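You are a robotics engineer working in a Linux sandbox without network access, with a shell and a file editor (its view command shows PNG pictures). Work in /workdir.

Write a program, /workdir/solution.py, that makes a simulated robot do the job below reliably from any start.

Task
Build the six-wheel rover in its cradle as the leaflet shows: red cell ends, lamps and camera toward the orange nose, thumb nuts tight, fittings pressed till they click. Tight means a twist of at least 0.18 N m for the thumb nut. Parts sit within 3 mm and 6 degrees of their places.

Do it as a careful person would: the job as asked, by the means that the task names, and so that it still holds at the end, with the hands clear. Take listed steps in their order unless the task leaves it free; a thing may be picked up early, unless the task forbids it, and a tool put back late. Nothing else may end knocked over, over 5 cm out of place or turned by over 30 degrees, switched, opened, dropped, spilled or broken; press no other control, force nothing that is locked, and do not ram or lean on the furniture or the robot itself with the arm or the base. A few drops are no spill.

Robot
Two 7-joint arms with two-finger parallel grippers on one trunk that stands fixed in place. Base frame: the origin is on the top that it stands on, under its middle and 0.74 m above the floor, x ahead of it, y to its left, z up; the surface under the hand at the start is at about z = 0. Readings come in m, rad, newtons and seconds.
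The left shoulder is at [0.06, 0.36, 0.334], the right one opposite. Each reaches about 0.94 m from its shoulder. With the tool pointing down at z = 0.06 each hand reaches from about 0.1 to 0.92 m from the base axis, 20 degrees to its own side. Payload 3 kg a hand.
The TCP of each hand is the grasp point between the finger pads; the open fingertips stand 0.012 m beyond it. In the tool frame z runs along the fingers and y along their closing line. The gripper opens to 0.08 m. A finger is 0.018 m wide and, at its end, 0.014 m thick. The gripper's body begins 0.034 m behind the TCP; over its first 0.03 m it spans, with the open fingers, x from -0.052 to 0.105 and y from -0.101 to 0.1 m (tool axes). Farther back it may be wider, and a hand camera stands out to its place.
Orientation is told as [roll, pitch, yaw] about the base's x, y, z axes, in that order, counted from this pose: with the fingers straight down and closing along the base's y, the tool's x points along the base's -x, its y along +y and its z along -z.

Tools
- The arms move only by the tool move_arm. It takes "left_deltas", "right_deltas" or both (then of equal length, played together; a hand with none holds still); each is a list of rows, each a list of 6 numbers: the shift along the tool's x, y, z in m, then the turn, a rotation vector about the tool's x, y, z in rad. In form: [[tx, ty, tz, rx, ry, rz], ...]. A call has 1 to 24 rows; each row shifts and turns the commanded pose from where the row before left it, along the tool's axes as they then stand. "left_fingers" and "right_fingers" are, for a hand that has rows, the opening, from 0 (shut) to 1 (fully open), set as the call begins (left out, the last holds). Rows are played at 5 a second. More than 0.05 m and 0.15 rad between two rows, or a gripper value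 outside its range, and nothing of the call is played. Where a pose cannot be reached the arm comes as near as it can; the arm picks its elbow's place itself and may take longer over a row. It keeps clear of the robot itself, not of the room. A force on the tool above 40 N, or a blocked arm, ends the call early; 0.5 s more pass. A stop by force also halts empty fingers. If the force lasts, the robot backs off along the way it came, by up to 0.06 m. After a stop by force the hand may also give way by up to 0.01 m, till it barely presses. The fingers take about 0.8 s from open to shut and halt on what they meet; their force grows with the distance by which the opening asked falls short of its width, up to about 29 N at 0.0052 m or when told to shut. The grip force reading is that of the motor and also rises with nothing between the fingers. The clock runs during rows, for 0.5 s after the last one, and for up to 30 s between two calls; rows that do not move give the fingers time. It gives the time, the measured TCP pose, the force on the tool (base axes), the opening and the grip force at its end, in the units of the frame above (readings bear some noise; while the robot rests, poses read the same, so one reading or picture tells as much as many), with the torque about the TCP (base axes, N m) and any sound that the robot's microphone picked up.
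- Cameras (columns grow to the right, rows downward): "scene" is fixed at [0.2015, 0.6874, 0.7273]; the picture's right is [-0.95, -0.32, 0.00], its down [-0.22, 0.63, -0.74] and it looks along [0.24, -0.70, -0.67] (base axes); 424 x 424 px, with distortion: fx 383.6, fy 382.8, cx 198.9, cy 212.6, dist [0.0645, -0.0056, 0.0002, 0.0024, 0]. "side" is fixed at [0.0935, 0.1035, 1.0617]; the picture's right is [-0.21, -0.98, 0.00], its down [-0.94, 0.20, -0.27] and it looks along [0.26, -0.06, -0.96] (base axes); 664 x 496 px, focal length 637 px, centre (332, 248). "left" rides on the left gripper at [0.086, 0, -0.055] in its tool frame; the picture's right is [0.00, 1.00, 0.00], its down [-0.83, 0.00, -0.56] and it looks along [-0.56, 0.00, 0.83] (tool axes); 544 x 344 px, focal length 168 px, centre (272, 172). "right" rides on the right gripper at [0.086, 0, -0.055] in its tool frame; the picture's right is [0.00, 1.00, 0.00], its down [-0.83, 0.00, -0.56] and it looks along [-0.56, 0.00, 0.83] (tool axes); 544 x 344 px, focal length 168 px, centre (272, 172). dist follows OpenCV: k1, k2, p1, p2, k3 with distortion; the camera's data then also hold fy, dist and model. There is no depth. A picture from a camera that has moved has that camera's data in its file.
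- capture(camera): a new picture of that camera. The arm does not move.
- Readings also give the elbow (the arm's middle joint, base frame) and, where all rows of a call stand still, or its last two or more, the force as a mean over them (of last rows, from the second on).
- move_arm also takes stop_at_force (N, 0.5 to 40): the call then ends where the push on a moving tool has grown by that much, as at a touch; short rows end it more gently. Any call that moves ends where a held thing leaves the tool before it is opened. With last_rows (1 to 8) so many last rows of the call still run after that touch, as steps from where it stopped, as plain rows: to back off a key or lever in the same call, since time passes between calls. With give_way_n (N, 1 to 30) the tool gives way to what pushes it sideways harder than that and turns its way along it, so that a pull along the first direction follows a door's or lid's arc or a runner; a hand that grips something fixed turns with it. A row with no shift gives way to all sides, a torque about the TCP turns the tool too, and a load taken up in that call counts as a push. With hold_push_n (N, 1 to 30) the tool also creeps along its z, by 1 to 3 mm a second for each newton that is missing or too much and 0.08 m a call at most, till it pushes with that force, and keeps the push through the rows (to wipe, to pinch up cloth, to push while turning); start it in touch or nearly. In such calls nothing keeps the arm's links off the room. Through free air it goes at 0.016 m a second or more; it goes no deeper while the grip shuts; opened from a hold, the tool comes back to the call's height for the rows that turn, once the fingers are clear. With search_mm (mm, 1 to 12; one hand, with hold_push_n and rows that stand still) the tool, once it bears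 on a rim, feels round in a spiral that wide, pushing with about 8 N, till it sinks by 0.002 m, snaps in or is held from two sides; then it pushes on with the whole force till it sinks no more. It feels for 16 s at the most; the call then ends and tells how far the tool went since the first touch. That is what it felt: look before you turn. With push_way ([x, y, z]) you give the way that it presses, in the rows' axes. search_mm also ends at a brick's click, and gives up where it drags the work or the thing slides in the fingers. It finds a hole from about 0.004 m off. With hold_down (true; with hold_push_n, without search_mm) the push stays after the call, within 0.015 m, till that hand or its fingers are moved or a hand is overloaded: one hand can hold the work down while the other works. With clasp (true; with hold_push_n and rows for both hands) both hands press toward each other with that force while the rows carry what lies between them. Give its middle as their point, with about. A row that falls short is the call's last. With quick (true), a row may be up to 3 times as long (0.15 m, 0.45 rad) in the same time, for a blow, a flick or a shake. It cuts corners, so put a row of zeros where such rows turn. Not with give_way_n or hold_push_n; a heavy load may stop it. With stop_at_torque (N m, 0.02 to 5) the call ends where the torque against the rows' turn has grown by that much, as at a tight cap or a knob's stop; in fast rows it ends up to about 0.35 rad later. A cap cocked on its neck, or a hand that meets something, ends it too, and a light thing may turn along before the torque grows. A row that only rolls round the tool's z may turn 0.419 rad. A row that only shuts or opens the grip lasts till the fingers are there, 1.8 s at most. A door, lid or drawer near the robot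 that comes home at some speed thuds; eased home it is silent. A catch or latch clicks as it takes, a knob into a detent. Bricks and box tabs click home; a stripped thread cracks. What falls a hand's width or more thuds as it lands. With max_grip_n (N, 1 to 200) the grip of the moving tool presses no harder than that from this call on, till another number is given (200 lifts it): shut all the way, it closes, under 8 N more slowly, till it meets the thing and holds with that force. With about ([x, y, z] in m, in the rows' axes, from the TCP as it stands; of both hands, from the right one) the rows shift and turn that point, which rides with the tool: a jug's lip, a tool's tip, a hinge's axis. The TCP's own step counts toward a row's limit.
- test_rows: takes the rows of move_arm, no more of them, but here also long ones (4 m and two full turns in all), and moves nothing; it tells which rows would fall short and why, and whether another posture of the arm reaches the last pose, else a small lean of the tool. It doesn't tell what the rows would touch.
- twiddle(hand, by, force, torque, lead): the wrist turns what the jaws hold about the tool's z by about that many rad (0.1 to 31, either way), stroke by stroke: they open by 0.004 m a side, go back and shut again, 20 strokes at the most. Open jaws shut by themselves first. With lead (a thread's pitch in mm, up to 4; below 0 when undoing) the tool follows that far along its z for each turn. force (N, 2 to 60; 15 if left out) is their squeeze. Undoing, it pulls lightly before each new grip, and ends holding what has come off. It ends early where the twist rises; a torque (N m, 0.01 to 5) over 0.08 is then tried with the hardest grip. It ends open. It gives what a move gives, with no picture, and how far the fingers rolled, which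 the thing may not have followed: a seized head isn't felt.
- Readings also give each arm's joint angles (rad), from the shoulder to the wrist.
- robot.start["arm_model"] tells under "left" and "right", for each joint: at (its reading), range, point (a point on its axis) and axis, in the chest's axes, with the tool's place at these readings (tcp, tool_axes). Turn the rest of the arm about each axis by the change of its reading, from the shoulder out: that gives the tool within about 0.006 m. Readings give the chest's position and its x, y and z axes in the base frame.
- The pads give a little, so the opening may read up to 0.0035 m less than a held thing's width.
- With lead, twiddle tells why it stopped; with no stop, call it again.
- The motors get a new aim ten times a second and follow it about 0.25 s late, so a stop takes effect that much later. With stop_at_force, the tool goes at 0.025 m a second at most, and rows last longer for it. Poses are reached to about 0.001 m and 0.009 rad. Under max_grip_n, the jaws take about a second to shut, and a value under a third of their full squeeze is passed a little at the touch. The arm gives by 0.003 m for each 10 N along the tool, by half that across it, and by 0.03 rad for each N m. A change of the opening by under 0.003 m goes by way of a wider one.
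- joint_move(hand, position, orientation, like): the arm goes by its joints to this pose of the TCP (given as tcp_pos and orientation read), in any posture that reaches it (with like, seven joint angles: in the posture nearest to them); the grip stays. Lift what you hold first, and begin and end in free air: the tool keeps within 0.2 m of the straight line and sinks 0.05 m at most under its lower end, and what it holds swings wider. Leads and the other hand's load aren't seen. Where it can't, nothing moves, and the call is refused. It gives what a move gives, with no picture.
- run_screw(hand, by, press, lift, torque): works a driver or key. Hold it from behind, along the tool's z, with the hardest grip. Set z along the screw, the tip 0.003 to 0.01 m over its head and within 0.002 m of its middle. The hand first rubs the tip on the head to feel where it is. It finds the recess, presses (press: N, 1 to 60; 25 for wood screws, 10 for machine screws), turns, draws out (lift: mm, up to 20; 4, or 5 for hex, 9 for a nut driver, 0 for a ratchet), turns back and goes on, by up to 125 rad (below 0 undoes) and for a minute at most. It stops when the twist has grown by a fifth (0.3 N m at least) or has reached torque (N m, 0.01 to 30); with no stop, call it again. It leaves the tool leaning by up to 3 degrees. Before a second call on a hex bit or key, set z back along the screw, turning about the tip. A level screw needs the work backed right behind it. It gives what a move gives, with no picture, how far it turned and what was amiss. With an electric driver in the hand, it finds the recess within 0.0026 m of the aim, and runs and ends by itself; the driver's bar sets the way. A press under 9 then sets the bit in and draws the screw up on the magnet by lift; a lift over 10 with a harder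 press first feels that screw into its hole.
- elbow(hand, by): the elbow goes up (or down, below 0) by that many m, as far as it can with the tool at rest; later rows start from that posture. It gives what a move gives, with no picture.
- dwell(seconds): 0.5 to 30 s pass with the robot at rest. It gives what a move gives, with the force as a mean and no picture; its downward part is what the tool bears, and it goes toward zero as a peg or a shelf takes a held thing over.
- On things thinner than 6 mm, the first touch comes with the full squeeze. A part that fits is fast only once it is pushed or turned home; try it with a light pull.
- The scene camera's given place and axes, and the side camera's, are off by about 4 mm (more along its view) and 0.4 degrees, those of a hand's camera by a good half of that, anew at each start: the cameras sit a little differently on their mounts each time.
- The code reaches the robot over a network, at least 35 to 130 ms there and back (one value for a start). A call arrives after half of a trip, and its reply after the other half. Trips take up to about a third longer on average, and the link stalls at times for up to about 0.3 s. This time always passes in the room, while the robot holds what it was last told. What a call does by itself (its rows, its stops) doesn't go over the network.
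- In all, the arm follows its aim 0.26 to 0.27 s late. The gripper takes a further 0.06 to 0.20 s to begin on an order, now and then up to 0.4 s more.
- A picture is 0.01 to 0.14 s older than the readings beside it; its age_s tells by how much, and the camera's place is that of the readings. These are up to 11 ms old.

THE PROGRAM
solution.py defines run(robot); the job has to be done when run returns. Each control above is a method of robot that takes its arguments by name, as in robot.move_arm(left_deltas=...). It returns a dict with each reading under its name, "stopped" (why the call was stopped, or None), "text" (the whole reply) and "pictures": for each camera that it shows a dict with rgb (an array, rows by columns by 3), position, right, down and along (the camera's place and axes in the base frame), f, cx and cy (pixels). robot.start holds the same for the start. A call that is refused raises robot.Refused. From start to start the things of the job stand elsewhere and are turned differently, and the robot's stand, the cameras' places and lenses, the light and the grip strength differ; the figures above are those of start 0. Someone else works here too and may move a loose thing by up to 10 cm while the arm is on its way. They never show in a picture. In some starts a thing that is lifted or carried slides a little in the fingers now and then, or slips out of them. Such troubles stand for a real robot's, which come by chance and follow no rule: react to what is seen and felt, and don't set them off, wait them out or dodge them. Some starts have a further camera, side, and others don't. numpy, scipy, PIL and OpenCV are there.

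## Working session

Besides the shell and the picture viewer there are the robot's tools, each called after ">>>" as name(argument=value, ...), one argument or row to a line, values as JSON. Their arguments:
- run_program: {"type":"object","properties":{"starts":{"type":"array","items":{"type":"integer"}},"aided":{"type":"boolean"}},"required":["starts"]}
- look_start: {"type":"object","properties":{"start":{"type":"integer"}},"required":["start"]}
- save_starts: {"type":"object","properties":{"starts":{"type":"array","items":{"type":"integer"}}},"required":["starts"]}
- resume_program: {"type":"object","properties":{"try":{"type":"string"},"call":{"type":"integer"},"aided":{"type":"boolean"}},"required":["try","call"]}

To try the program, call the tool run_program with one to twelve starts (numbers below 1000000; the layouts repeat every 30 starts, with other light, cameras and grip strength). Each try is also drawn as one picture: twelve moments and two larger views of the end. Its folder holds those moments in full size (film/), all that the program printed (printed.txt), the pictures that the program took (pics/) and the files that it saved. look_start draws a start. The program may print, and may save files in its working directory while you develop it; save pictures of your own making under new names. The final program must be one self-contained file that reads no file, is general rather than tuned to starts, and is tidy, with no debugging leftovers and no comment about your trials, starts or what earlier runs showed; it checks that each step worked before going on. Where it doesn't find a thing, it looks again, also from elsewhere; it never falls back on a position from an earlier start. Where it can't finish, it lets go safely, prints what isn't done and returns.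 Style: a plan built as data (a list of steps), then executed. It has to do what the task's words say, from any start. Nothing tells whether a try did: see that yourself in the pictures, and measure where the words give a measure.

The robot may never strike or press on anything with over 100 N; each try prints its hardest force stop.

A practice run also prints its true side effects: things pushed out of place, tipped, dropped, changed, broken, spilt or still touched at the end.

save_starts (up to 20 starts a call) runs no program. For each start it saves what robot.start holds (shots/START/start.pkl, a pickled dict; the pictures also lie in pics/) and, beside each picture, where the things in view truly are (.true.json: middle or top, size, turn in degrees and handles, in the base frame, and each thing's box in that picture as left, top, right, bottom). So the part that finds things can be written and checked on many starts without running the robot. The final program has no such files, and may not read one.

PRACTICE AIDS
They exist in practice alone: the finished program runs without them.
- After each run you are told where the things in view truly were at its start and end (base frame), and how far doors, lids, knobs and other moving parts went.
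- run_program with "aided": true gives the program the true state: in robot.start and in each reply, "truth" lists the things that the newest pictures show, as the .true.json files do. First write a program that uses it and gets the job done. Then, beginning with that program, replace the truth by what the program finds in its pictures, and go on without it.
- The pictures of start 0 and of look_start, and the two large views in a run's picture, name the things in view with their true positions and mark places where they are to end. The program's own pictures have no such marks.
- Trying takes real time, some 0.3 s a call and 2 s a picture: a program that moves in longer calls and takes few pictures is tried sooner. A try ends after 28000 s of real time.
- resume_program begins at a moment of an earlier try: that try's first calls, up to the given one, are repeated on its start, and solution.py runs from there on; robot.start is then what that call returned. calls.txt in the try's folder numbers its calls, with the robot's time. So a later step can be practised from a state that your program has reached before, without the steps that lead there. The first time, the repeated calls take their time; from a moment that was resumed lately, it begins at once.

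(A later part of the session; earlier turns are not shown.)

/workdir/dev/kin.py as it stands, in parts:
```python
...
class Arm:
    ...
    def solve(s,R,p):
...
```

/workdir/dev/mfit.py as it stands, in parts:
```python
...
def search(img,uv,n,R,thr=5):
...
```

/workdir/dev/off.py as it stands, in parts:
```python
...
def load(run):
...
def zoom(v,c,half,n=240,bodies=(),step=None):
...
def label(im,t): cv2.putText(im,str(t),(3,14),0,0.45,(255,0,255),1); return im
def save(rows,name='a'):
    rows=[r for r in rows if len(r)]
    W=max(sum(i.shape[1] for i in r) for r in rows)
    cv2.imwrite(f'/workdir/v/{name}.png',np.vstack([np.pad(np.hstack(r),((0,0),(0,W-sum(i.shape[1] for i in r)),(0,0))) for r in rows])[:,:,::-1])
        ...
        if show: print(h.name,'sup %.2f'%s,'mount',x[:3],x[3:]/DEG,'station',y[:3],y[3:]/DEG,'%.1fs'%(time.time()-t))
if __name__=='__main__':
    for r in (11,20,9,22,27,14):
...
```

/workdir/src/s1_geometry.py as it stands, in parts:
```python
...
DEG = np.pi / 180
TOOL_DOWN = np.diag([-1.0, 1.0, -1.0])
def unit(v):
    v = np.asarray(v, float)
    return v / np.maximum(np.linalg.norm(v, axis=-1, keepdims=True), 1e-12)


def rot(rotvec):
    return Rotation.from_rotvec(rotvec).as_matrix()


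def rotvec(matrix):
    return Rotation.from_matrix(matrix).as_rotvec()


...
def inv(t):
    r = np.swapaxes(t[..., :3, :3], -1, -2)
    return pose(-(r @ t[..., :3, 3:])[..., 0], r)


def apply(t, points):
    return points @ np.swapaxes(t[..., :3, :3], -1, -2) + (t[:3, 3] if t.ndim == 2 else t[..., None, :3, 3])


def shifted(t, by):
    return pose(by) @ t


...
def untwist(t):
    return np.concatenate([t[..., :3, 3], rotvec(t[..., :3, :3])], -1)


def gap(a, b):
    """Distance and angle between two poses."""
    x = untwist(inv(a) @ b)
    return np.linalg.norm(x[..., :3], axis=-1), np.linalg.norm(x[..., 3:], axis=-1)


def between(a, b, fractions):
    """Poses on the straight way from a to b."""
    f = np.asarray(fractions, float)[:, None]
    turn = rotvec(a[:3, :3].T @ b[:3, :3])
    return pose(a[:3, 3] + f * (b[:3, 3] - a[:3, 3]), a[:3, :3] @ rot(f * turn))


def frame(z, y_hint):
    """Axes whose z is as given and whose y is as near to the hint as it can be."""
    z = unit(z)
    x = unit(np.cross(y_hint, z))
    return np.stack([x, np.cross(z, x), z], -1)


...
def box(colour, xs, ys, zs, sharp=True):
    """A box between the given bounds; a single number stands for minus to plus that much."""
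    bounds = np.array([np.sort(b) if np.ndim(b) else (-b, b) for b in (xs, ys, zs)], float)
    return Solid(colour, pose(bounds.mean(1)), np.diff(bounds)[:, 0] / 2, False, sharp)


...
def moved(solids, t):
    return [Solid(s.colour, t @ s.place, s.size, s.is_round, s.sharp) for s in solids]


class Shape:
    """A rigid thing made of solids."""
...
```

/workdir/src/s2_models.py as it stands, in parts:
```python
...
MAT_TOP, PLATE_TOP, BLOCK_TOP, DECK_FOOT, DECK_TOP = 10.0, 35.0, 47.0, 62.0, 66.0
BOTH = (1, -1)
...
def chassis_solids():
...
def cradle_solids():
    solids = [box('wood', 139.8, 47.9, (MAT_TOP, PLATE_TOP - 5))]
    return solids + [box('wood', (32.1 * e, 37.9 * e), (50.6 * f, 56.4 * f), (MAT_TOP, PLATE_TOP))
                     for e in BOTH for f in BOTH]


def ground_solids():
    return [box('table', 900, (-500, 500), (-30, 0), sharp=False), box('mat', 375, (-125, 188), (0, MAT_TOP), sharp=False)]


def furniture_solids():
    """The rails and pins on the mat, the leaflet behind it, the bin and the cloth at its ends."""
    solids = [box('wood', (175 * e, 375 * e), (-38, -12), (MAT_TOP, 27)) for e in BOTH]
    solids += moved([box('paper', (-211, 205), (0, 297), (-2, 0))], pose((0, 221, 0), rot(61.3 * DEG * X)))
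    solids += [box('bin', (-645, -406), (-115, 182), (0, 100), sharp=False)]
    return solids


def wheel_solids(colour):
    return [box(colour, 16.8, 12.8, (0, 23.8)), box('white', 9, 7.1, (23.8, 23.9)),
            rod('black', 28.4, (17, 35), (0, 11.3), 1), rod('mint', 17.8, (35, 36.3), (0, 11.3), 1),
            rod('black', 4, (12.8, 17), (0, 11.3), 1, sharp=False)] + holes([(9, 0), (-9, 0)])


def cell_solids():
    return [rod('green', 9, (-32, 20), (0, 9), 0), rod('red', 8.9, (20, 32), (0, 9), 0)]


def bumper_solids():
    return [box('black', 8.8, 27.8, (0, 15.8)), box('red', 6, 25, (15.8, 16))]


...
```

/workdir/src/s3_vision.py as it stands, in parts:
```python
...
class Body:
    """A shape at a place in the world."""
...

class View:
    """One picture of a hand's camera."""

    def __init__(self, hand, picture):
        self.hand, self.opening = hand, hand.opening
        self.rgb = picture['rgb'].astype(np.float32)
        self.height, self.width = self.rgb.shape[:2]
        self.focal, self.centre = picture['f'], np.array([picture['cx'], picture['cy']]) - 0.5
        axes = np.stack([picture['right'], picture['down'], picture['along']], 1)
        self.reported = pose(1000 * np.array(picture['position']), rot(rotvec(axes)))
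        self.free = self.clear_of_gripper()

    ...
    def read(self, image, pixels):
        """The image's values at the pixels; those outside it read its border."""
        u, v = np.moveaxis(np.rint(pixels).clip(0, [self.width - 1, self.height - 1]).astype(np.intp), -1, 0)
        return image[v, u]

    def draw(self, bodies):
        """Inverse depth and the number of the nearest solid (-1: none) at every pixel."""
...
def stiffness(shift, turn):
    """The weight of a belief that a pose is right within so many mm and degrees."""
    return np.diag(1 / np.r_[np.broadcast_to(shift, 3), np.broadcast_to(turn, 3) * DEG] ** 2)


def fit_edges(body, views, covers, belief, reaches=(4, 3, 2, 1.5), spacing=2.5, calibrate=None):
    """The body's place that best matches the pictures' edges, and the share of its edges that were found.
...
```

```bash
cd /workdir; python3 - <<'E'
s=open('src/s2_models.py').read()
a=s.index('def ground_solids'); b=s.index('def wheel_solids')
s=s[:a]+'''def ground_solids():
    return [box('table', 645, (-500, 450), (-30, 0), sharp=False),
            box('mat', 379.5, (-124.6, 189), (0, MAT_TOP), sharp=False)]


def furniture_solids():
    """The rails and pins on the mat, the leaflet behind it, the bin and the cloth at its ends."""
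    solids = [box('wood', (175.2 * e, 374.8 * e), (-37.8, -12.2), (MAT_TOP, 26.5)) for e in BOTH]
    solids += moved([box('paper', 210, (0, 297), (-3, 0))], pose((0, 208.8, 7.6), rot(60 * DEG * X)))
    solids += [box('bin', (-642, -402), (-115, 195), (0, 91), sharp=False)]
    return solids


'''+s[b:]
open('src/s2_models.py','w').write(s)
E
cat > src/s4_arm.py <<'E'
from s3_vision import *  # SECTION

# ======================================================================================
# The arms.
# ======================================================================================

ROW_SHIFT, ROW_TURN, ROWS_PER_CALL = 48.0, 0.145, 24
FULL_OPENING = 80.0


class Trouble(Exception):
    """A step did not go as it should."""


class Arm:
    """Kinematics of one arm in the robot's base frame, for many postures at once."""

    def __init__(self, model, chest):
        self.at = np.array(model['at'])
        self.low, self.high = np.array(model['range']).T
        self.points, self.axes = apply(chest, 1000 * np.array(model['point'])), unit(model['axis']) @ chest[:3, :3].T
        self.tool = chest @ pose(1000 * np.array(model['tcp']), rot(rotvec(np.array(model['tool_axes']).T)))
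        self.cross = np.array([np.cross(np.eye(3), a) for a in self.axes])

    def forward(self, joints):
        """A point on each joint's axis, the axes, and the tool's pose."""
        turn = (joints - self.at)[..., None, None]
        turns = np.eye(3) + np.sin(turn) * self.cross + (1 - np.cos(turn)) * (self.cross @ self.cross)
        r, t, points, axes = np.tile(np.eye(3), (len(joints), 1, 1)), 0, [], []
        for j in range(7):
            points.append(r @ self.points[j] + t)
            axes.append(r @ self.axes[j])
            r = r @ turns[:, j]
            t = points[-1] - r @ self.points[j]
        return np.stack(points, 1), np.stack(axes, 1), pose(t, r) @ self.tool

    def natural(self, tools):
        """Elbow-up postures to begin the search for these poses with."""
        wrist = tools[:, :3, 3] - 200 * tools[:, :3, 2] - self.points[0]
        bearing = np.arctan2(wrist[:, 1], wrist[:, 0])
        upright = rot(np.cross(tools[:, :3, 2], -Z) / np.sinc(np.arccos(-tools[:, 2, 2].clip(-0.99, 1)) / np.pi)[:, None]) @ tools[:, :3, :3]
        side, middle = self.axes[0, 2], (self.low[6] + self.high[6]) / 2
        joints = np.tile([0, -0.2, 0, 2.1, 0, 1.2, 0], (len(tools), 1))
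        joints[:, 0] = side * bearing
        roll = side * (bearing - np.arctan2(-upright[:, 0, 1], upright[:, 1, 1]))
        joints[:, 6] = (roll - middle + np.pi) % (2 * np.pi) - np.pi + middle
        return joints.clip(self.low + 0.2, self.high - 0.2)

    def inverse(self, tools, joints=None, rounds=36):
        """Joint angles for the poses, and which of them are reached."""
        joints = self.natural(tools) if joints is None else np.array(np.broadcast_to(joints, (len(tools), 7)))
        low, high = self.low + 0.05, self.high - 0.05
        for k in range(rounds):
            points, axes, now = self.forward(joints)
            miss = np.c_[(tools - now)[:, :3, 3] / 1000, 0.3 * rotvec(tools[:, :3, :3] @ now[:, :3, :3].transpose(0, 2, 1))]
            jacobian = np.concatenate([np.cross(axes, now[:, None, :3, 3] - points) / 1000, 0.3 * axes], 2).transpose(0, 2, 1)
            room = np.minimum(joints - low, high - joints)
            ease = (0.1 * np.sign(low + high - 2 * joints) * (1 - room / 0.3).clip(0, 1)
                    - joints * [0, 0, 0.15, 0, 0.045, 0, 0]) * (k < rounds - 8)
            free = jacobian * (room / 0.15).clip(0.02, 1)[:, None]
            push = np.linalg.solve(free @ jacobian.transpose(0, 2, 1) + 2e-4 * np.eye(6), miss[..., None] - jacobian @ ease[..., None])
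            step = ease + (free.transpose(0, 2, 1) @ push)[..., 0]
            joints = (joints + step * np.minimum(1, 0.4 / np.abs(step).max(1).clip(1e-9))[:, None]).clip(low, high)
        return joints, np.linalg.norm(miss, axis=1) < 1e-3

    def room(self, joints):
        """How far the nearest joint is from the end of its range."""
        return np.minimum(joints - self.low, self.high - joints).min(-1)


class Hand:
    """One gripper with its arm and camera, moved in world coordinates."""

    def __init__(self, robot, name):
        start = robot.start
        self.robot, self.name = robot, name
        chest = pose(1000 * np.array(start['chest position']), np.array(start['chest axes']).T)
        self.arm = Arm(start['arm_model'][name], chest)
        self.base = pose()          # the robot's base frame in the world, as this arm reads it
        self.mount_error = pose()   # how the camera sits, against how it is said to
        self.note(start)
        self.mount = inv(self.reported) @ camera_pose(start['pictures'][name])

    def note(self, reply):
        def reading(key):
            return np.array(reply[f'{self.name}_{key}'], float)

        self.reported = pose(1000 * reading('tcp_pos'), Rotation.from_euler('xyz', reading('orientation')).as_matrix() @ TOOL_DOWN)
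        self.joints, self.opening = reading('joint angles'), 1000 * reading('opening')
        self.force = self.base[:3, :3] @ reading('ft_force')
        self.torque = self.base[:3, :3] @ reading('wrist_torque')
        self.stopped, self.text = reply.get('stopped'), reply['text']

    @property
    def pose(self):
        return self.base @ self.reported

    def look(self):
        return View(self, self.robot.capture(camera=self.name)['pictures'][self.name])

    def reach(self, tools, joints=None):
        return self.arm.inverse(inv(self.base) @ tools, joints)

    def rows(self, waypoints, step=ROW_SHIFT):
        poses = [self.pose]
        for goal in waypoints:
            shift, turn = gap(poses[-1], goal)
            n = int(np.ceil(max(shift / step, turn / ROW_TURN, 1e-6)))
            poses += list(between(poses[-1], goal, np.arange(1, n + 1) / n))
        poses = np.array(poses)
        return (untwist(inv(poses[:-1]) @ poses[1:]) / [1000, 1000, 1000, 1, 1, 1]).tolist() if len(poses) > 1 else []

    def move(self, waypoints=(), opening=None, still=0, step=ROW_SHIFT, **options):
        """Goes through the poses, then stands for so many rows.  Returns whether nothing stopped it."""
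        rows = self.rows(waypoints, step) + [[0.0] * 6] * still
        if opening is not None:
            options[f'{self.name}_fingers'] = float(np.clip(opening / FULL_OPENING, 0, 1))
        for k in range(0, len(rows), ROWS_PER_CALL):
            self.note(self.robot.move_arm(**{f'{self.name}_deltas': rows[k:k + ROWS_PER_CALL]}, **options))
            if self.stopped:
                return False
        return True

    def swing(self, tool, joints):
        """Goes by the joints; for free air only."""
        goal = inv(self.base) @ tool
        self.note(self.robot.joint_move(hand=self.name, position=(goal[:3, 3] / 1000).tolist(), like=joints.tolist(),
                                        orientation=Rotation.from_matrix(goal[:3, :3] @ TOOL_DOWN).as_euler('xyz').tolist()))
E
python3 - <<'E'
s=open('/workdir/src/s3_vision.py').read()
s=s.replace("""        axes = np.stack([picture['right'], picture['down'], picture['along']], 1)
        self.reported = pose(1000 * np.array(picture['position']), rot(rotvec(axes)))
""","""        self.reported = camera_pose(picture)
""").replace('''class View:''','''def camera_pose(picture):
    axes = np.stack([picture['right'], picture['down'], picture['along']], 1)
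    return pose(1000 * np.array(picture['position']), rot(rotvec(axes)))


class View:''')
open('/workdir/src/s3_vision.py','w').write(s)
E
cat > dev/rec.py <<'E'
"""development recorder: logs every call with its reply"""
import pickle,time,os,sys,numpy as np
STD=('left_','right_','chest','time_s','left joints','right joints')
def extra(r): return ' | '.join(l for l in r['text'].split('\n') if not l.startswith(STD))
class Rec:
    def __init__(s,robot,verbose=True):
        s.robot=robot; s.start=robot.start; s.Refused=robot.Refused; s.f=open('calls.pkl','wb'); s.n=0; s.npic=0; s.log=open('log.txt','w',buffering=1); s.t0=time.time(); s.t=0
        pickle.dump(('start',{},robot.start),s.f)
    def say(s,*a): print(*a,file=s.log)
    def __getattr__(s,name):
        fn=getattr(s.robot,name)
        def call(**kw):
            s.n+=1
            try: r=fn(**kw)
            except s.Refused as e:
                pickle.dump((name,kw,str(e)),s.f); s.say(f'#{s.n} {name} REFUSED',e); raise
            pickle.dump((name,kw,r),s.f); s.f.flush(); s.last=r
            if name=='capture': s.say(f'#{s.n} pic {s.npic}',kw['camera']); s.npic+=1; return r
            if name=='test_rows': s.say(f'#{s.n} test',r['text'][:200].replace('\n',' | ')); return r
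            h=kw.get('hand') or ('left' if 'left_deltas' in kw else 'right' if 'right_deltas' in kw else getattr(s,'h','left')); s.h=h
            o=' '.join(f'{k}={len(v) if k.endswith("deltas") else np.round(v,3).tolist()}' for k,v in kw.items() if k not in('hand','like','position','orientation'))
            s.say(f'#{s.n} t={r["time_s"]} {name} {o.replace("_deltas","").replace(h+"_fingers","f")} ->',np.round(np.array(r[h+'_tcp_pos'])*1000,1).tolist(),'F',r[h+'_ft_force'],'op %.1f'%(1000*r[h+'_opening']),extra(r))
            return r
        return call
def calls(d):
    f=open(d+'/calls.pkl','rb'); out=[]
    while True:
        try: out.append(pickle.load(f))
        except (EOFError,pickle.UnpicklingError): return out
E
cat > dev/exp.py <<'E'
"""helpers for mechanics experiments"""
import sys,re,os,json,pickle; sys.path[:0]=['/workdir/src','/workdir/dev']
from s4_arm import *
from rec import *
np.set_printoptions(suppress=True,precision=2,linewidth=160)
def station(n):
    T=[t for c in('side','scene','left','right') for t in json.load(open(f'/workdir/shots/{n%30}/pics/000_{c}.true.json'))['things'] if t['name']=='camera mast'][0]['centre']
    return pose((T[0]*1000-150,T[1]*1000+180,0),rot(-90*DEG*Z))
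def tool(p,yaw=0,pitch=0,roll=0):
    """yaw 0: camera toward the robot (world -y)"""
    return pose(p,rot(Z*(90+yaw)*DEG)@rot(Y*pitch*DEG)@rot(X*roll*DEG)@TOOL_DOWN)
def show(T): return f'{T[:3,3].round(1)} {(Rotation.from_matrix(T[:3,:3]).as_euler("xyz")/DEG).round(1)}'
class Ex:
    def __init__(s,robot,resume=None):
        s.n=int(re.search(r'start(\d+)',os.getcwd()).group(1))
        if resume:
            c=calls(resume); st=dict(c[0][2]); st.update({k:v for k,v in robot.start.items() if k not in('pictures','arm_model')}); now=robot.start
            s.rb=Rec(robot); s.rb.start=c[0][2]
        else: s.rb=Rec(robot)
        s.say=s.rb.say; s.H={h:Hand(s.rb,h) for h in('left','right')}; s.views=[]
        for h in s.H.values():
            h.base=inv(station(s.n))
            if resume: h.base,h.mount_error=pickle.load(open(f'/workdir/dev/cal{s.n}.pkl','rb'))[h.name]; h.note(now)
    def go(s,h,T,opening=None,still=1):
        q,ok=h.reach(T[None]); assert ok[0],'no ik'
        n=max(2,int(np.ceil(np.abs(q[0]-h.joints).max()/0.02))); f=np.linspace(0,1,n+1)[1:]
        P=h.base@h.arm.forward(h.joints+f[:,None]*(q[0]-h.joints))[2]; P[-1]=T
        P[:,2,3]=np.maximum(P[:,2,3],h.pose[2,3]+f*(T[2,3]-h.pose[2,3]))
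        way=[]; last=h.pose
        for a,b in zip(P[:-1],P[1:]):
            d,t=gap(last,b)
            if d>ROW_SHIFT or t>ROW_TURN: way.append(a); last=a
        h.move(way+[T],opening,still=still); s.say('  go err',np.array(gap(h.pose,T)).round(3),'dq',(h.joints-q[0]).round(2))
    def park(s,h):
        e=1 if h.name=='left' else -1
        if h.pose[2,3]<200: h.move([shifted(h.pose,Z*(200-h.pose[2,3]))])
        s.go(h,h.base@pose((200,e*660,380),rot(Z*e*1.0)@TOOL_DOWN),still=0)
    def look(s,h): v=h.look(); s.views.append(v); return v
    def calib(s,h):
        vs=[]; e=1 if h.name=='left' else -1
        for T in (tool((0,40,300),0,29),tool((-30*e,30,135),0,43),tool((20,0,135),-83,6),tool((40*e,20,135),0,-6),tool((-20,0,135),83,6)):
            s.go(h,T,still=2); vs.append(s.look(h))
        sh=Shape(chassis_solids()+cradle_solids())
        T,sup=fit_edges(Body(sh,pose()),vs,[np.zeros_like(v.rgb[...,0]) for v in vs],stiffness(20,(0.3,0.3,5)),(8,8,6,6,4,4,3,3,2,2,1.5,1.5),3,calibrate=h)
        h.base=inv(T)@h.base; s.say('calib',h.name,sup,untwist(T),untwist(h.mount_error))
        pickle.dump({k:(x.base,x.mount_error) for k,x in s.H.items()},open(f'/workdir/dev/cal{s.n}.pkl','wb'))
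    def fit(s,shape,T,vs,belief=None,others=(),reaches=(6,6,4,4,3,2,1.5),name=''):
        cov=[cv2.dilate(v.draw(list(others))[0],np.ones((3,3))) for v in vs]
        T2,sup=fit_edges(Body(shape,T),vs,cov,stiffness(5,5) if belief is None else belief,reaches,2)
        s.say('  fit',name,show(T2),'sup %.2f'%sup,'moved',untwist(inv(T)@T2)/[1,1,1,DEG,DEG,DEG]); return T2
    def truth(s,name):
        s.say('  truth',[(t['centre'],t['yaw'],t['tilt']) for t in s.rb.last.get('truth',{}).get('things',[]) if name in t['name']] if isinstance(s.rb.last.get('truth'),dict) else [(t['centre'],t['yaw'],t['tilt']) for t in s.rb.last.get('truth',[]) if name in t['name']])
E
cat > solution.py <<'E'
import sys; sys.path.insert(0,'/workdir/dev')
from exp import *
def run(robot):
    x=Ex(robot); L,R=x.H['left'],x.H['right']; W=inv(station(x.n))
    x.park(L); x.calib(R)
    # close views of dish, panel, canister, lamp
    for c,poses in (((400,212,20),((0,0,95),(0,-30,70),(60,-25,70),(-70,-25,70))),((318,215,15),((0,25,90),(0,-35,55),(-60,-35,60),(50,-35,60))),((209,14,25),((0,20,95),(-80,-10,95))),((54,-98,19),((0,20,90),(-80,0,90),(80,0,90)))):
        for yaw,pitch,z in poses:
            T=tool(np.array(c)*[1,1,0]+[0,0,z+20],yaw,pitch)
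            cam=T@R.mount; d=cam[:3,2]; hit=cam[:3,3]+d*(c[2]-cam[2,3])/d[2]
            T=shifted(T,0.8*(np.array(c)-hit)); x.go(R,T,still=2); x.look(R)
        R.move([shifted(R.pose,Z*60)])
    x.park(R); x.calib(L)
    print('calls',x.rb.n)
    def pick(h,name,shape,T,g,w,belief=None):
        G=T@g; x.go(h,shifted(G,Z*120),80,2); vs=[x.look(h)]; h.move([shifted(G,Z*50)],still=2); vs.append(x.look(h))
        T=x.fit(shape,T,vs,belief,name=name); G=T@g
        h.move([shifted(G,Z*25)],w+10,still=1); h.move([G],stop_at_force=8); x.say('  at grasp',untwist(inv(G)@h.pose).round(3))
        h.move(opening=0,still=1); held=inv(h.pose)@T; x.look(h)
        h.move([shifted(h.pose,Z*100)],still=2); v=x.look(h)
        held=inv(v.tool)@x.fit(shape,v.tool@held,[v],stiffness(1,3),name='held',reaches=(4,3,2,1.5)); return held
    def insert(h,name,shape,held,seat,w,err=(0,0,0)):
        G=shifted(seat,err)@inv(held); x.go(h,shifted(G,Z*90)); h.move([shifted(G,Z*30)],still=2); x.look(h)
        h.move([shifted(G,Z*14)],still=1); x.say('  hover',show(h.pose@held)); x.look(h)
        for f in (3,5,8,8):
            h.move([shifted(G,-Z*4)],stop_at_force=f,step=2); x.say('  part',show(inv(seat)@h.pose@held))
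            if 'click' in h.text: break
        h.move(still=5,hold_push_n=20); x.say('  part',show(inv(seat)@h.pose@held)); x.look(h)
        h.move(opening=w+8,still=3); h.move([shifted(h.pose,Z*50)],still=2); v=x.look(h); x.truth(name)
        x.fit(shape,seat,[v],name='seated'); h.move([shifted(h.pose,Z*70)])
    def P(c,yaw,off): return W@pose(c,rot(Z*yaw*DEG))@pose(-np.array(off))
    def grasp(p,y,tilt=0): return pose(p,frame(-Z,y)@rot(Y*tilt*DEG))
    def best(h,T,g):
        c=np.array([g,g@pose(r=rot(Z*np.pi))]); q=np.array([h.reach(t@c)[0] for t in T]); return c[np.argmax(h.arm.room(q).min(0))]
    cell=Shape(cell_solids())
    for T,sx,err in ((P((509,178,19),23,(0,0,9)),-40,0),(P((588,371,9),144,(0,0,9)),40,0)):
        seat=pose((sx,0,PLATE_TOP+3)); g=best(L,[T,seat],grasp((0,0,14),Y))
        held=pick(L,'cell',cell,T,g,18,stiffness(5,(0.01,5,5))); insert(L,'cell',cell,held,seat,18)
    print('calls',x.rb.n)
    wheel=Shape(wheel_solids('yellow'))
    for T,sx,g,w in ((P((233,276,39),49+180,(0,11.5,11.3)),0,grasp((0,0,18),X),34),(P((258,376,39),-103+180,(0,11.5,11.3)),70,grasp((0,26,38),Y),19)):
        seat=pose((sx,-36,PLATE_TOP),rot(Z*np.pi)); g=best(L,[T,seat],g)
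        held=pick(L,'wheel',wheel,T,g,w); insert(L,'yellow',wheel,held,seat,w)
    print('calls',x.rb.n)
    bumper=Shape(bumper_solids()); T=P((418,214,18),-3,(0,0,8)); seat=pose((-128,0,BLOCK_TOP)); g=best(L,[T,seat],grasp((0,0,16),X))
    held=pick(L,'bumper',bumper,T,g,18); insert(L,'bumper',bumper,held,seat,18)
    x.park(L)
E
```

```text
(no output)
```

>>> run_program(
  starts=[11],
  aided=true,
)

```text
start 11: the program crashed; ended at 36 s after 22 calls; force stops 0; side effects: none; picture: runs/009_start11/film.png
truly, at the start (base frame, m): rover deck middle [0.482, 0.014, 0.036], turned -85.0 degrees; sample canister middle [0.364, -0.159, 0.027], turned -131.0 degrees; green cell middle [0.509, 0.178, 0.019], turned 23.0 degrees; green cell middle [0.588, 0.371, 0.009], turned 144.0 degrees; yellow wheel unit middle [0.313, 0.253, 0.039], turned -90.0 degrees; yellow wheel unit middle [0.258, 0.376, 0.039], turned -103.0 degrees; yellow wheel unit middle [0.233, 0.276, 0.039], turned 49.0 degrees; blue wheel unit middle [0.259, -0.296, 0.039], turned 148.0 degrees; blue wheel unit middle [0.259, -0.142, 0.039], turned -150.0 degrees; blue wheel unit middle [0.425, -0.3, 0.039], turned 107.0 degrees; headlamp bar middle [0.252, -0.004, 0.019], turned -115.0 degrees; rear bumper middle [0.418, 0.214, 0.018], turned -3.0 degrees; thumb nut middle [0.464, 0.372, 0.017], turned -13.0 degrees; thumb nut middle [0.351, 0.399, 0.017], turned -7.0 degrees; camera mast middle [0.5, -0.13, 0.055], turned -90.0 degrees; rover camera middle [0.445, -0.204, 0.021], turned -157.0 degrees
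truly, at the end (base frame, m): rover deck middle [0.482, 0.014, 0.036], turned -85.0 degrees; sample canister middle [0.364, -0.159, 0.027], turned -131.0 degrees; green cell middle [0.509, 0.178, 0.019], turned 23.0 degrees; green cell middle [0.588, 0.371, 0.009], turned 144.0 degrees; yellow wheel unit middle [0.313, 0.253, 0.039], turned -90.0 degrees; yellow wheel unit middle [0.258, 0.376, 0.039], turned -103.0 degrees; yellow wheel unit middle [0.233, 0.276, 0.039], turned 49.0 degrees; blue wheel unit middle [0.259, -0.296, 0.039], turned 148.0 degrees; blue wheel unit middle [0.259, -0.142, 0.039], turned -150.0 degrees; blue wheel unit middle [0.425, -0.3, 0.039], turned 107.0 degrees; headlamp bar middle [0.252, -0.004, 0.019], turned -115.0 degrees; rear bumper middle [0.418, 0.214, 0.018], turned -3.0 degrees; thumb nut middle [0.464, 0.372, 0.017], turned -13.0 degrees; thumb nut middle [0.351, 0.399, 0.017], turned -7.0 degrees; camera mast middle [0.5, -0.13, 0.055], turned -90.0 degrees; rover camera middle [0.445, -0.204, 0.021], turned -157.0 degrees
Traceback (most recent call last):
  File "solution.py", line 11, in run
    T=shifted(T,0.8*(np.array(c)-hit)); x.go(R,T,still=2); x.look(R)
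                                        ~~~~^^^^^^^^^^^^^
  File "/workdir/dev/exp.py", line 25, in go
    q,ok=h.reach(T[None]); assert ok[0],'no ik'
                                  ~~^^^
AssertionError: no ik
```

```bash
cd /workdir; cut -c1-260 runs/009_start11/log.txt | grep -v ' pic ' | sed -n '1,200p' | awk 'NR<12 || /go err/ || /calib/ {print}' | head -50
```

```text
#1 t=3.0 move_arm left=12 -> [199.8, 659.5, 378.6] F [0.2, -0.7, -0.4] op 80.0 
  go err [1.5 0. ] dq [ 0.47 -0.06 -0.39 -0.01 -0.28  0.04  0.27]
#2 t=5.5 move_arm right=9 -> [388.8, 51.5, 300.5] F [-1.1, 0.2, -0.5] op 80.2 
  go err [1.99 0.  ] dq [-0.28  0.01  0.31  0.01 -0.04 -0.02  0.04]
#4 t=7.4 move_arm right=6 -> [381.0, 18.8, 135.7] F [-0.6, 0.6, -0.4] op 80.2 
  go err [1.71 0.  ] dq [-0.23  0.01  0.25  0.01 -0.1  -0.04  0.08]
#6 t=11.2 move_arm right=15 -> [349.8, 29.6, 134.4] F [-0.1, 0.6, 0.2] op 80.2 
  go err [0.75 0.  ] dq [-0.27 -0.04  0.25  0.01 -0.13 -0.03  0.09]
#8 t=14.7 move_arm right=14 -> [369.3, 89.8, 135.0] F [-0.3, 0.0, -0.1] op 80.2 
  go err [0.73 0.  ] dq [ 0.33  0.02 -0.32  0.    0.19 -0.   -0.13]
#10 t=18.2 move_arm right=14 -> [350.6, 70.3, 134.4] F [-0.3, 0.5, -0.4] op 80.2 
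  go err [0.9 0. ] dq [ 0.11  0.   -0.11  0.    0.05 -0.   -0.04]
calib right 0.7751477857619494 [-0.07 -0.96 -1.73 -0.   -0.   -0.  ] [-0.32 -1.7   2.84  0.    0.    0.  ]
  go err [0.88 0.  ] dq [ 0.61  0.05 -0.57 -0.01  0.31  0.03 -0.22]
  go err [0.63 0.  ] dq [-0.23  0.01  0.27 -0.01  0.21 -0.01 -0.21]
  go err [0.8 0. ] dq [-0.95  0.21  0.83  0.09 -0.92 -0.23  0.66]
  go err [0.69 0.01] dq [-0.28 -0.05  0.26 -0.02 -0.2   0.06  0.13]
  go err [1.62 0.01] dq [-0.    0.    0.   -0.01  0.    0.    0.  ]
```

```bash
cd /workdir; sed -i 's/T=shifted(T,0.8\*(np.array(c)-hit)); x.go(R,T,still=2); x.look(R)/T=shifted(T,0.8*(np.array(c)-hit))\n            if R.reach(T[None])[1][0]: x.go(R,T,still=2); x.look(R)\n            else: x.say("no ik",show(T),yaw,pitch)/' solution.py; python3 -c "import ast;ast.parse(open('solution.py').read())"
```

```text
(no output)
```

>>> run_program(
  starts=[11],
  aided=true,
)

```text
start 11: the program crashed; ended at 159 s after 103 calls; force stops 0; side effects: none; picture: runs/010_start11/film.png
truly, at the start (base frame, m): rover deck middle [0.482, 0.014, 0.036], turned -85.0 degrees; sample canister middle [0.364, -0.159, 0.027], turned -131.0 degrees; green cell middle [0.509, 0.178, 0.019], turned 23.0 degrees; green cell middle [0.588, 0.371, 0.009], turned 144.0 degrees; yellow wheel unit middle [0.313, 0.253, 0.039], turned -90.0 degrees; yellow wheel unit middle [0.258, 0.376, 0.039], turned -103.0 degrees; yellow wheel unit middle [0.233, 0.276, 0.039], turned 49.0 degrees; blue wheel unit middle [0.259, -0.296, 0.039], turned 148.0 degrees; blue wheel unit middle [0.259, -0.142, 0.039], turned -150.0 degrees; blue wheel unit middle [0.425, -0.3, 0.039], turned 107.0 degrees; headlamp bar middle [0.252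, -0.004, 0.019], turned -115.0 degrees; rear bumper middle [0.418, 0.214, 0.018], turned -3.0 degrees; thumb nut middle [0.464, 0.372, 0.017], turned -13.0 degrees; thumb nut middle [0.351, 0.399, 0.017], turned -7.0 degrees; camera mast middle [0.5, -0.13, 0.055], turned -90.0 degrees; rover camera middle [0.445, -0.204, 0.021], turned -157.0 degrees
truly, at the end (base frame, m): rover deck middle [0.482, 0.014, 0.036], turned -85.0 degrees; sample canister middle [0.364, -0.159, 0.027], turned -131.0 degrees; green cell middle [0.35, 0.09, 0.049], turned -90.0 degrees; green cell middle [0.35, 0.01, 0.049], turned -90.0 degrees; yellow wheel unit middle [0.313, 0.253, 0.039], turned -90.0 degrees; yellow wheel unit middle [0.258, 0.376, 0.039], turned -103.0 degrees; yellow wheel unit middle [0.233, 0.276, 0.039], turned 49.0 degrees; blue wheel unit middle [0.259, -0.296, 0.039], turned 148.0 degrees; blue wheel unit middle [0.259, -0.142, 0.039], turned -150.0 degrees; blue wheel unit middle [0.425, -0.3, 0.039], turned 107.0 degrees; headlamp bar middle [0.252, -0.004, 0.019], turned -115.0 degrees; rear bumper middle [0.418, 0.214, 0.018], turned -3.0 degrees; thumb nut middle [0.464, 0.372, 0.017], turned -13.0 degrees; thumb nut middle [0.351, 0.399, 0.017], turned -7.0 degrees; camera mast middle [0.5, -0.13, 0.055], turned -89.0 degrees; rover camera middle [0.445, -0.204, 0.021], turned -157.0 degrees
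calls 53
calls 103
Traceback (most recent call last):
  File "solution.py", line 45, in run
    held=pick(L,'wheel',wheel,T,g,w); insert(L,'yellow',wheel,held,seat,w)
  File "solution.py", line 18, in pick
    G=T@g; x.go(h,shifted(G,Z*120),80,2); vs=[x.look(h)]; h.move([shifted(G,Z*50)],still=2); vs.append(x.look(h))
           ~~~~^^^^^^^^^^^^^^^^^^^^^^^^^
  File "/workdir/dev/exp.py", line 25, in go
    q,ok=h.reach(T[None]); assert ok[0],'no ik'
                                  ~~^^^
AssertionError: no ik
```

```bash
cd /workdir; grep -n "no ik" runs/010_start11/log.txt; cut -c1-330 runs/010_start11/log.txt | grep -v ' pic ' | sed -n '/calib left/,$p' | sed 's/move_arm //' | head -120
```

```text
35:no ik [318.  182.8  75. ] [180.  35. -90.] 0 -35
calib left 0.7746786297803195 [ 0.41 -0.61 -0.39  0.   -0.    0.  ] [-2.02  2.91 -1.01  0.    0.   -0.  ]
#54 t=101.4 left=10 f=1.0 -> [506.6, 178.3, 142.7] F [0.7, 0.6, -0.2] op 80.0 
  go err [1.89 0.01] dq [-0.18  0.    0.17  0.   -0.05  0.    0.04]
#56 t=102.9 left=4 -> [507.9, 177.1, 74.2] F [-0.1, -0.3, -0.1] op 80.0 
  fit cell [-127.9  158.8    8.6] [  0.    0.2 112.3] sup 0.84 moved [-0.17  0.01 -1.36  0.    0.23 -0.66]
#58 t=104.0 left=2 f=0.35 -> [508.2, 178.1, 47.9] F [0.6, -0.5, -0.3] op 28.1 
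#59 t=105.6 left=1 stop_at_force=8 -> [508.6, 178.0, 22.4] F [0.3, 0.9, 1.1] op 28.1 
  at grasp [-0.51  0.16 -0.08  0.01 -0.   -0.  ]
#60 t=106.6 left=1 f=0.0 -> [508.4, 178.2, 22.3] F [-1.2, 1.2, 0.1] op 16.3 
#62 t=108.3 left=5 -> [508.8, 177.2, 122.9] F [0.3, -0.5, -0.5] op 16.3 
  fit held [-127.2  160.1  109.3] [ -0.4   0.2 112.2] sup 0.90 moved [ 0.71  0.23  0.1  -0.32 -0.   -0.04]
#64 t=112.2 left=15 -> [348.8, 91.0, 140.5] F [0.6, 0.3, -0.3] op 16.3 
  go err [1.43 0.01] dq [-0.43 -0.01  0.44  0.    0.07 -0.   -0.05]
#65 t=113.6 left=4 -> [349.9, 89.1, 81.7] F [0.0, -0.2, -0.6] op 16.3 
#67 t=114.7 left=2 -> [349.3, 90.1, 65.1] F [0.1, 0.1, 0.1] op 16.3 
  hover [-40.1  -0.2  51.7] [-0.2 -0.2  0.1]
#69 t=116.5 left=9 stop_at_force=3 -> [349.7, 89.8, 58.2] F [0.2, 0.4, -0.8] op 16.3 stopped in row 6 (left hand): the force on the tool changed by as much as was asked; the commanded pose now lies on the row's line, as far along as the tool got
  part [0.2 0.2 6.8] [-0.2 -0.2  0.1]
#70 t=117.5 left=6 stop_at_force=5 -> [350.0, 90.0, 57.9] F [0.5, 1.2, 0.6] op 16.3 stopped in row 2 (left hand): the force on the tool changed by as much as was asked; the commanded pose now lies on the row's line, as far along as the tool got
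  part [0.  0.5 6.5] [-0.2 -0.2 -0. ]
#71 t=118.9 left=6 stop_at_force=8 -> [349.4, 90.3, 56.1] F [-1.5, -0.3, -2.7] op 16.3 stopped in row 4 (left hand): the force on the tool changed by as much as was asked; the commanded pose now lies on the row's line, as far along as the tool got
  part [-0.4  0.1  4.7] [ 0.4  0.1 -0. ]
#72 t=120.6 left=5 stop_at_force=8 -> [349.8, 89.9, 52.5] F [-1.3, 0.6, 1.0] op 16.3 heard: snap | stopped in row 5 (left hand): the force on the tool changed by as much as was asked; the commanded pose now lies on the row's line, as far along as the tool got
  part [0.  0.4 1.1] [ 0.   0.1 -0. ]
#73 t=122.2 left=5 hold_push_n=20 -> [349.9, 89.8, 52.2] F [-5.4, 4.0, 19.0] op 16.3 
  part [0.1 0.5 0.8] [ 0.3  0.1 -0.1]
#75 t=124.6 left=3 f=0.325 -> [349.8, 89.9, 52.3] F [-0.6, 1.2, -0.4] op 25.6 
#76 t=126.0 left=4 -> [349.1, 90.8, 95.7] F [-0.6, 0.3, -0.9] op 25.6 
  truth [([0.35, 0.09, 0.049], -90.0, 2), ([0.588, 0.371, 0.009], 144.0, 0)]
  fit seated [-36.7   0.2  36. ] [-0.  -1.7 -1. ] sup 0.80 moved [ 3.34  0.16 -2.02 -0.02 -1.65 -1.04]
#78 t=127.1 left=2 -> [349.0, 91.3, 165.9] F [0.5, 0.0, 1.0] op 25.6 
#79 t=131.5 left=19 f=1.0 -> [587.8, 370.4, 133.5] F [0.1, 0.8, 0.1] op 80.0 
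  go err [0.88 0.01] dq [ 0.24 -0.04 -0.23  0.01  0.15 -0.02 -0.1 ]
#81 t=133.0 left=4 -> [586.5, 371.0, 64.1] F [0.6, -0.6, 0.2] op 80.0 
  fit cell [-320.7  238.    -1.1] [  -0.    -0.  -125.4] sup 0.93 moved [-0.22  0.26 -1.08 -0.   -0.04  0.6 ]
#83 t=134.6 left=2 f=0.35 -> [587.4, 369.9, 37.0] F [-0.3, -0.9, -0.1] op 27.7 
#84 t=136.3 left=1 stop_at_force=8 -> [586.9, 369.2, 12.7] F [-1.0, 0.2, 0.2] op 27.7 
  at grasp [ 0.4   1.16 -0.2   0.   -0.01  0.  ]
#85 t=137.5 left=1 f=0.0 -> [586.8, 369.3, 12.6] F [-0.1, 0.4, 0.3] op 16.8 
#87 t=139.1 left=5 -> [586.6, 369.3, 111.5] F [0.5, 0.3, 0.0] op 16.8 
  fit held [-320.1  236.2   97.2] [  -1.    -0.1 -125.9] sup 0.86 moved [ 0.13  0.7  -0.37 -0.99 -0.08 -0.49]
#89 t=143.2 left=17 -> [350.3, 11.9, 143.2] F [-0.4, 0.3, -0.2] op 16.8 
  go err [2.27 0.01] dq [-0.61  0.01  0.59  0.   -0.08  0.    0.05]
#90 t=144.6 left=4 -> [350.0, 9.1, 82.3] F [0.1, 0.1, -0.8] op 16.8 
#92 t=145.7 left=2 -> [350.4, 10.3, 66.3] F [-0.9, -0.7, -0.8] op 16.8 
  hover [39.8  0.8 52.2] [-0.2 -0.1 -0.1]
#94 t=147.6 left=10 stop_at_force=3 -> [349.6, 10.0, 59.0] F [0.0, 0.8, -1.7] op 16.8 stopped in row 6 (left hand): the force on the tool changed by as much as was asked; the commanded pose now lies on the row's line, as far along as the tool got
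  part [0.1 0.  6.9] [-0.2 -0.1 -0.1]
#95 t=148.8 left=6 stop_at_force=5 -> [350.0, 10.2, 57.7] F [0.6, 0.2, -2.5] op 16.8 stopped in row 3 (left hand): the force on the tool changed by as much as was asked; the commanded pose now lies on the row's line, as far along as the tool got
  part [-0.2  0.5  5.6] [ 0.   0.1 -0.1]
#96 t=150.1 left=5 stop_at_force=8 -> [350.0, 10.2, 56.7] F [-0.1, 0.4, -2.0] op 16.8 stopped in row 4 (left hand): the force on the tool changed by as much as was asked; the commanded pose now lies on the row's line, as far along as the tool got
  part [-0.2  0.5  4.6] [ 0.   0.1 -0.1]
#97 t=152.0 left=5 stop_at_force=8 -> [349.9, 9.8, 52.6] F [-0.2, 1.0, 0.7] op 16.8 heard: snap | stopped in row 5 (left hand): the force on the tool changed by as much as was asked; the commanded pose now lies on the row's line, as far along as the tool got
  part [0.2 0.4 0.5] [ 0.   0.1 -0.1]
#98 t=153.6 left=5 hold_push_n=20 -> [350.1, 9.7, 52.3] F [-5.4, 3.4, 19.9] op 16.8 
  part [0.3 0.6 0.2] [ 0.3 -0.  -0.1]
#100 t=156.2 left=3 f=0.325 -> [349.9, 9.8, 52.3] F [0.2, 0.2, 0.9] op 25.6 
#101 t=157.6 left=4 -> [350.1, 11.0, 94.1] F [0.7, 0.4, 0.2] op 25.6 
  truth [([0.35, 0.09, 0.049], -90.0, 2), ([0.35, 0.01, 0.049], -90.0, 6)]
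  fit seated [43.5 -0.1 36. ] [-0.  -1.9  0.9] sup 0.83 moved [ 3.52 -0.07 -2.05  0.01 -1.91  0.89]
#103 t=158.7 left=2 -> [349.7, 10.9, 164.6] F [1.2, -0.1, 0.9] op 25.6 
```

```bash
cd /workdir/dev; cat >> off.py <<'E'
E
python3 - <<'E'
s=open('off.py').read()
s=s.replace("if __name__=='__main__':","""def replay(run,cal=None):
    from rec import calls
    from s4_arm import Hand
    d=glob.glob(f'/workdir/runs/{run}*')[0]; n=int(d.split('start')[-1]); C=calls(d)
    class Rb: start=C[0][2]
    hands={h:Hand(Rb,h) for h in('left','right')}; V=[]
    for h in hands.values(): h.base,h.mount_error=pickle.load(open(cal or f'/workdir/dev/cal{n}.pkl','rb'))[h.name]
    for k,(name,kw,r) in enumerate(C[1:]):
        if isinstance(r,str) or name=='test_rows': continue
        if name=='capture': v=View(hands[kw['camera']],r['pictures'][kw['camera']]); v.call=k+1; v.truth=r.get('truth'); V.append(v)
        else:
            for h in hands.values(): h.note(r)
    return hands,V
if __name__=='__main__':""")
open('off.py','w').write(s)
E
cat > t8.py <<'E'
from off import *
hands,V=replay('010')
rows=[[label(zoom(V[i],np.array(c,float),h,300),i) for i in idx] for c,h,idx in (((398,212,22),32,(5,6,7,8,9)),((318,215,15),55,(6,7,9,10,11)),((209,14,25),25,(12,13,1,3)),((54,-98,19),35,(14,15,16,2,4)))]
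save(rows)
E
export OMP_NUM_THREADS=1 OPENBLAS_NUM_THREADS=1; python3 t8.py
```

```text
(no output)
```

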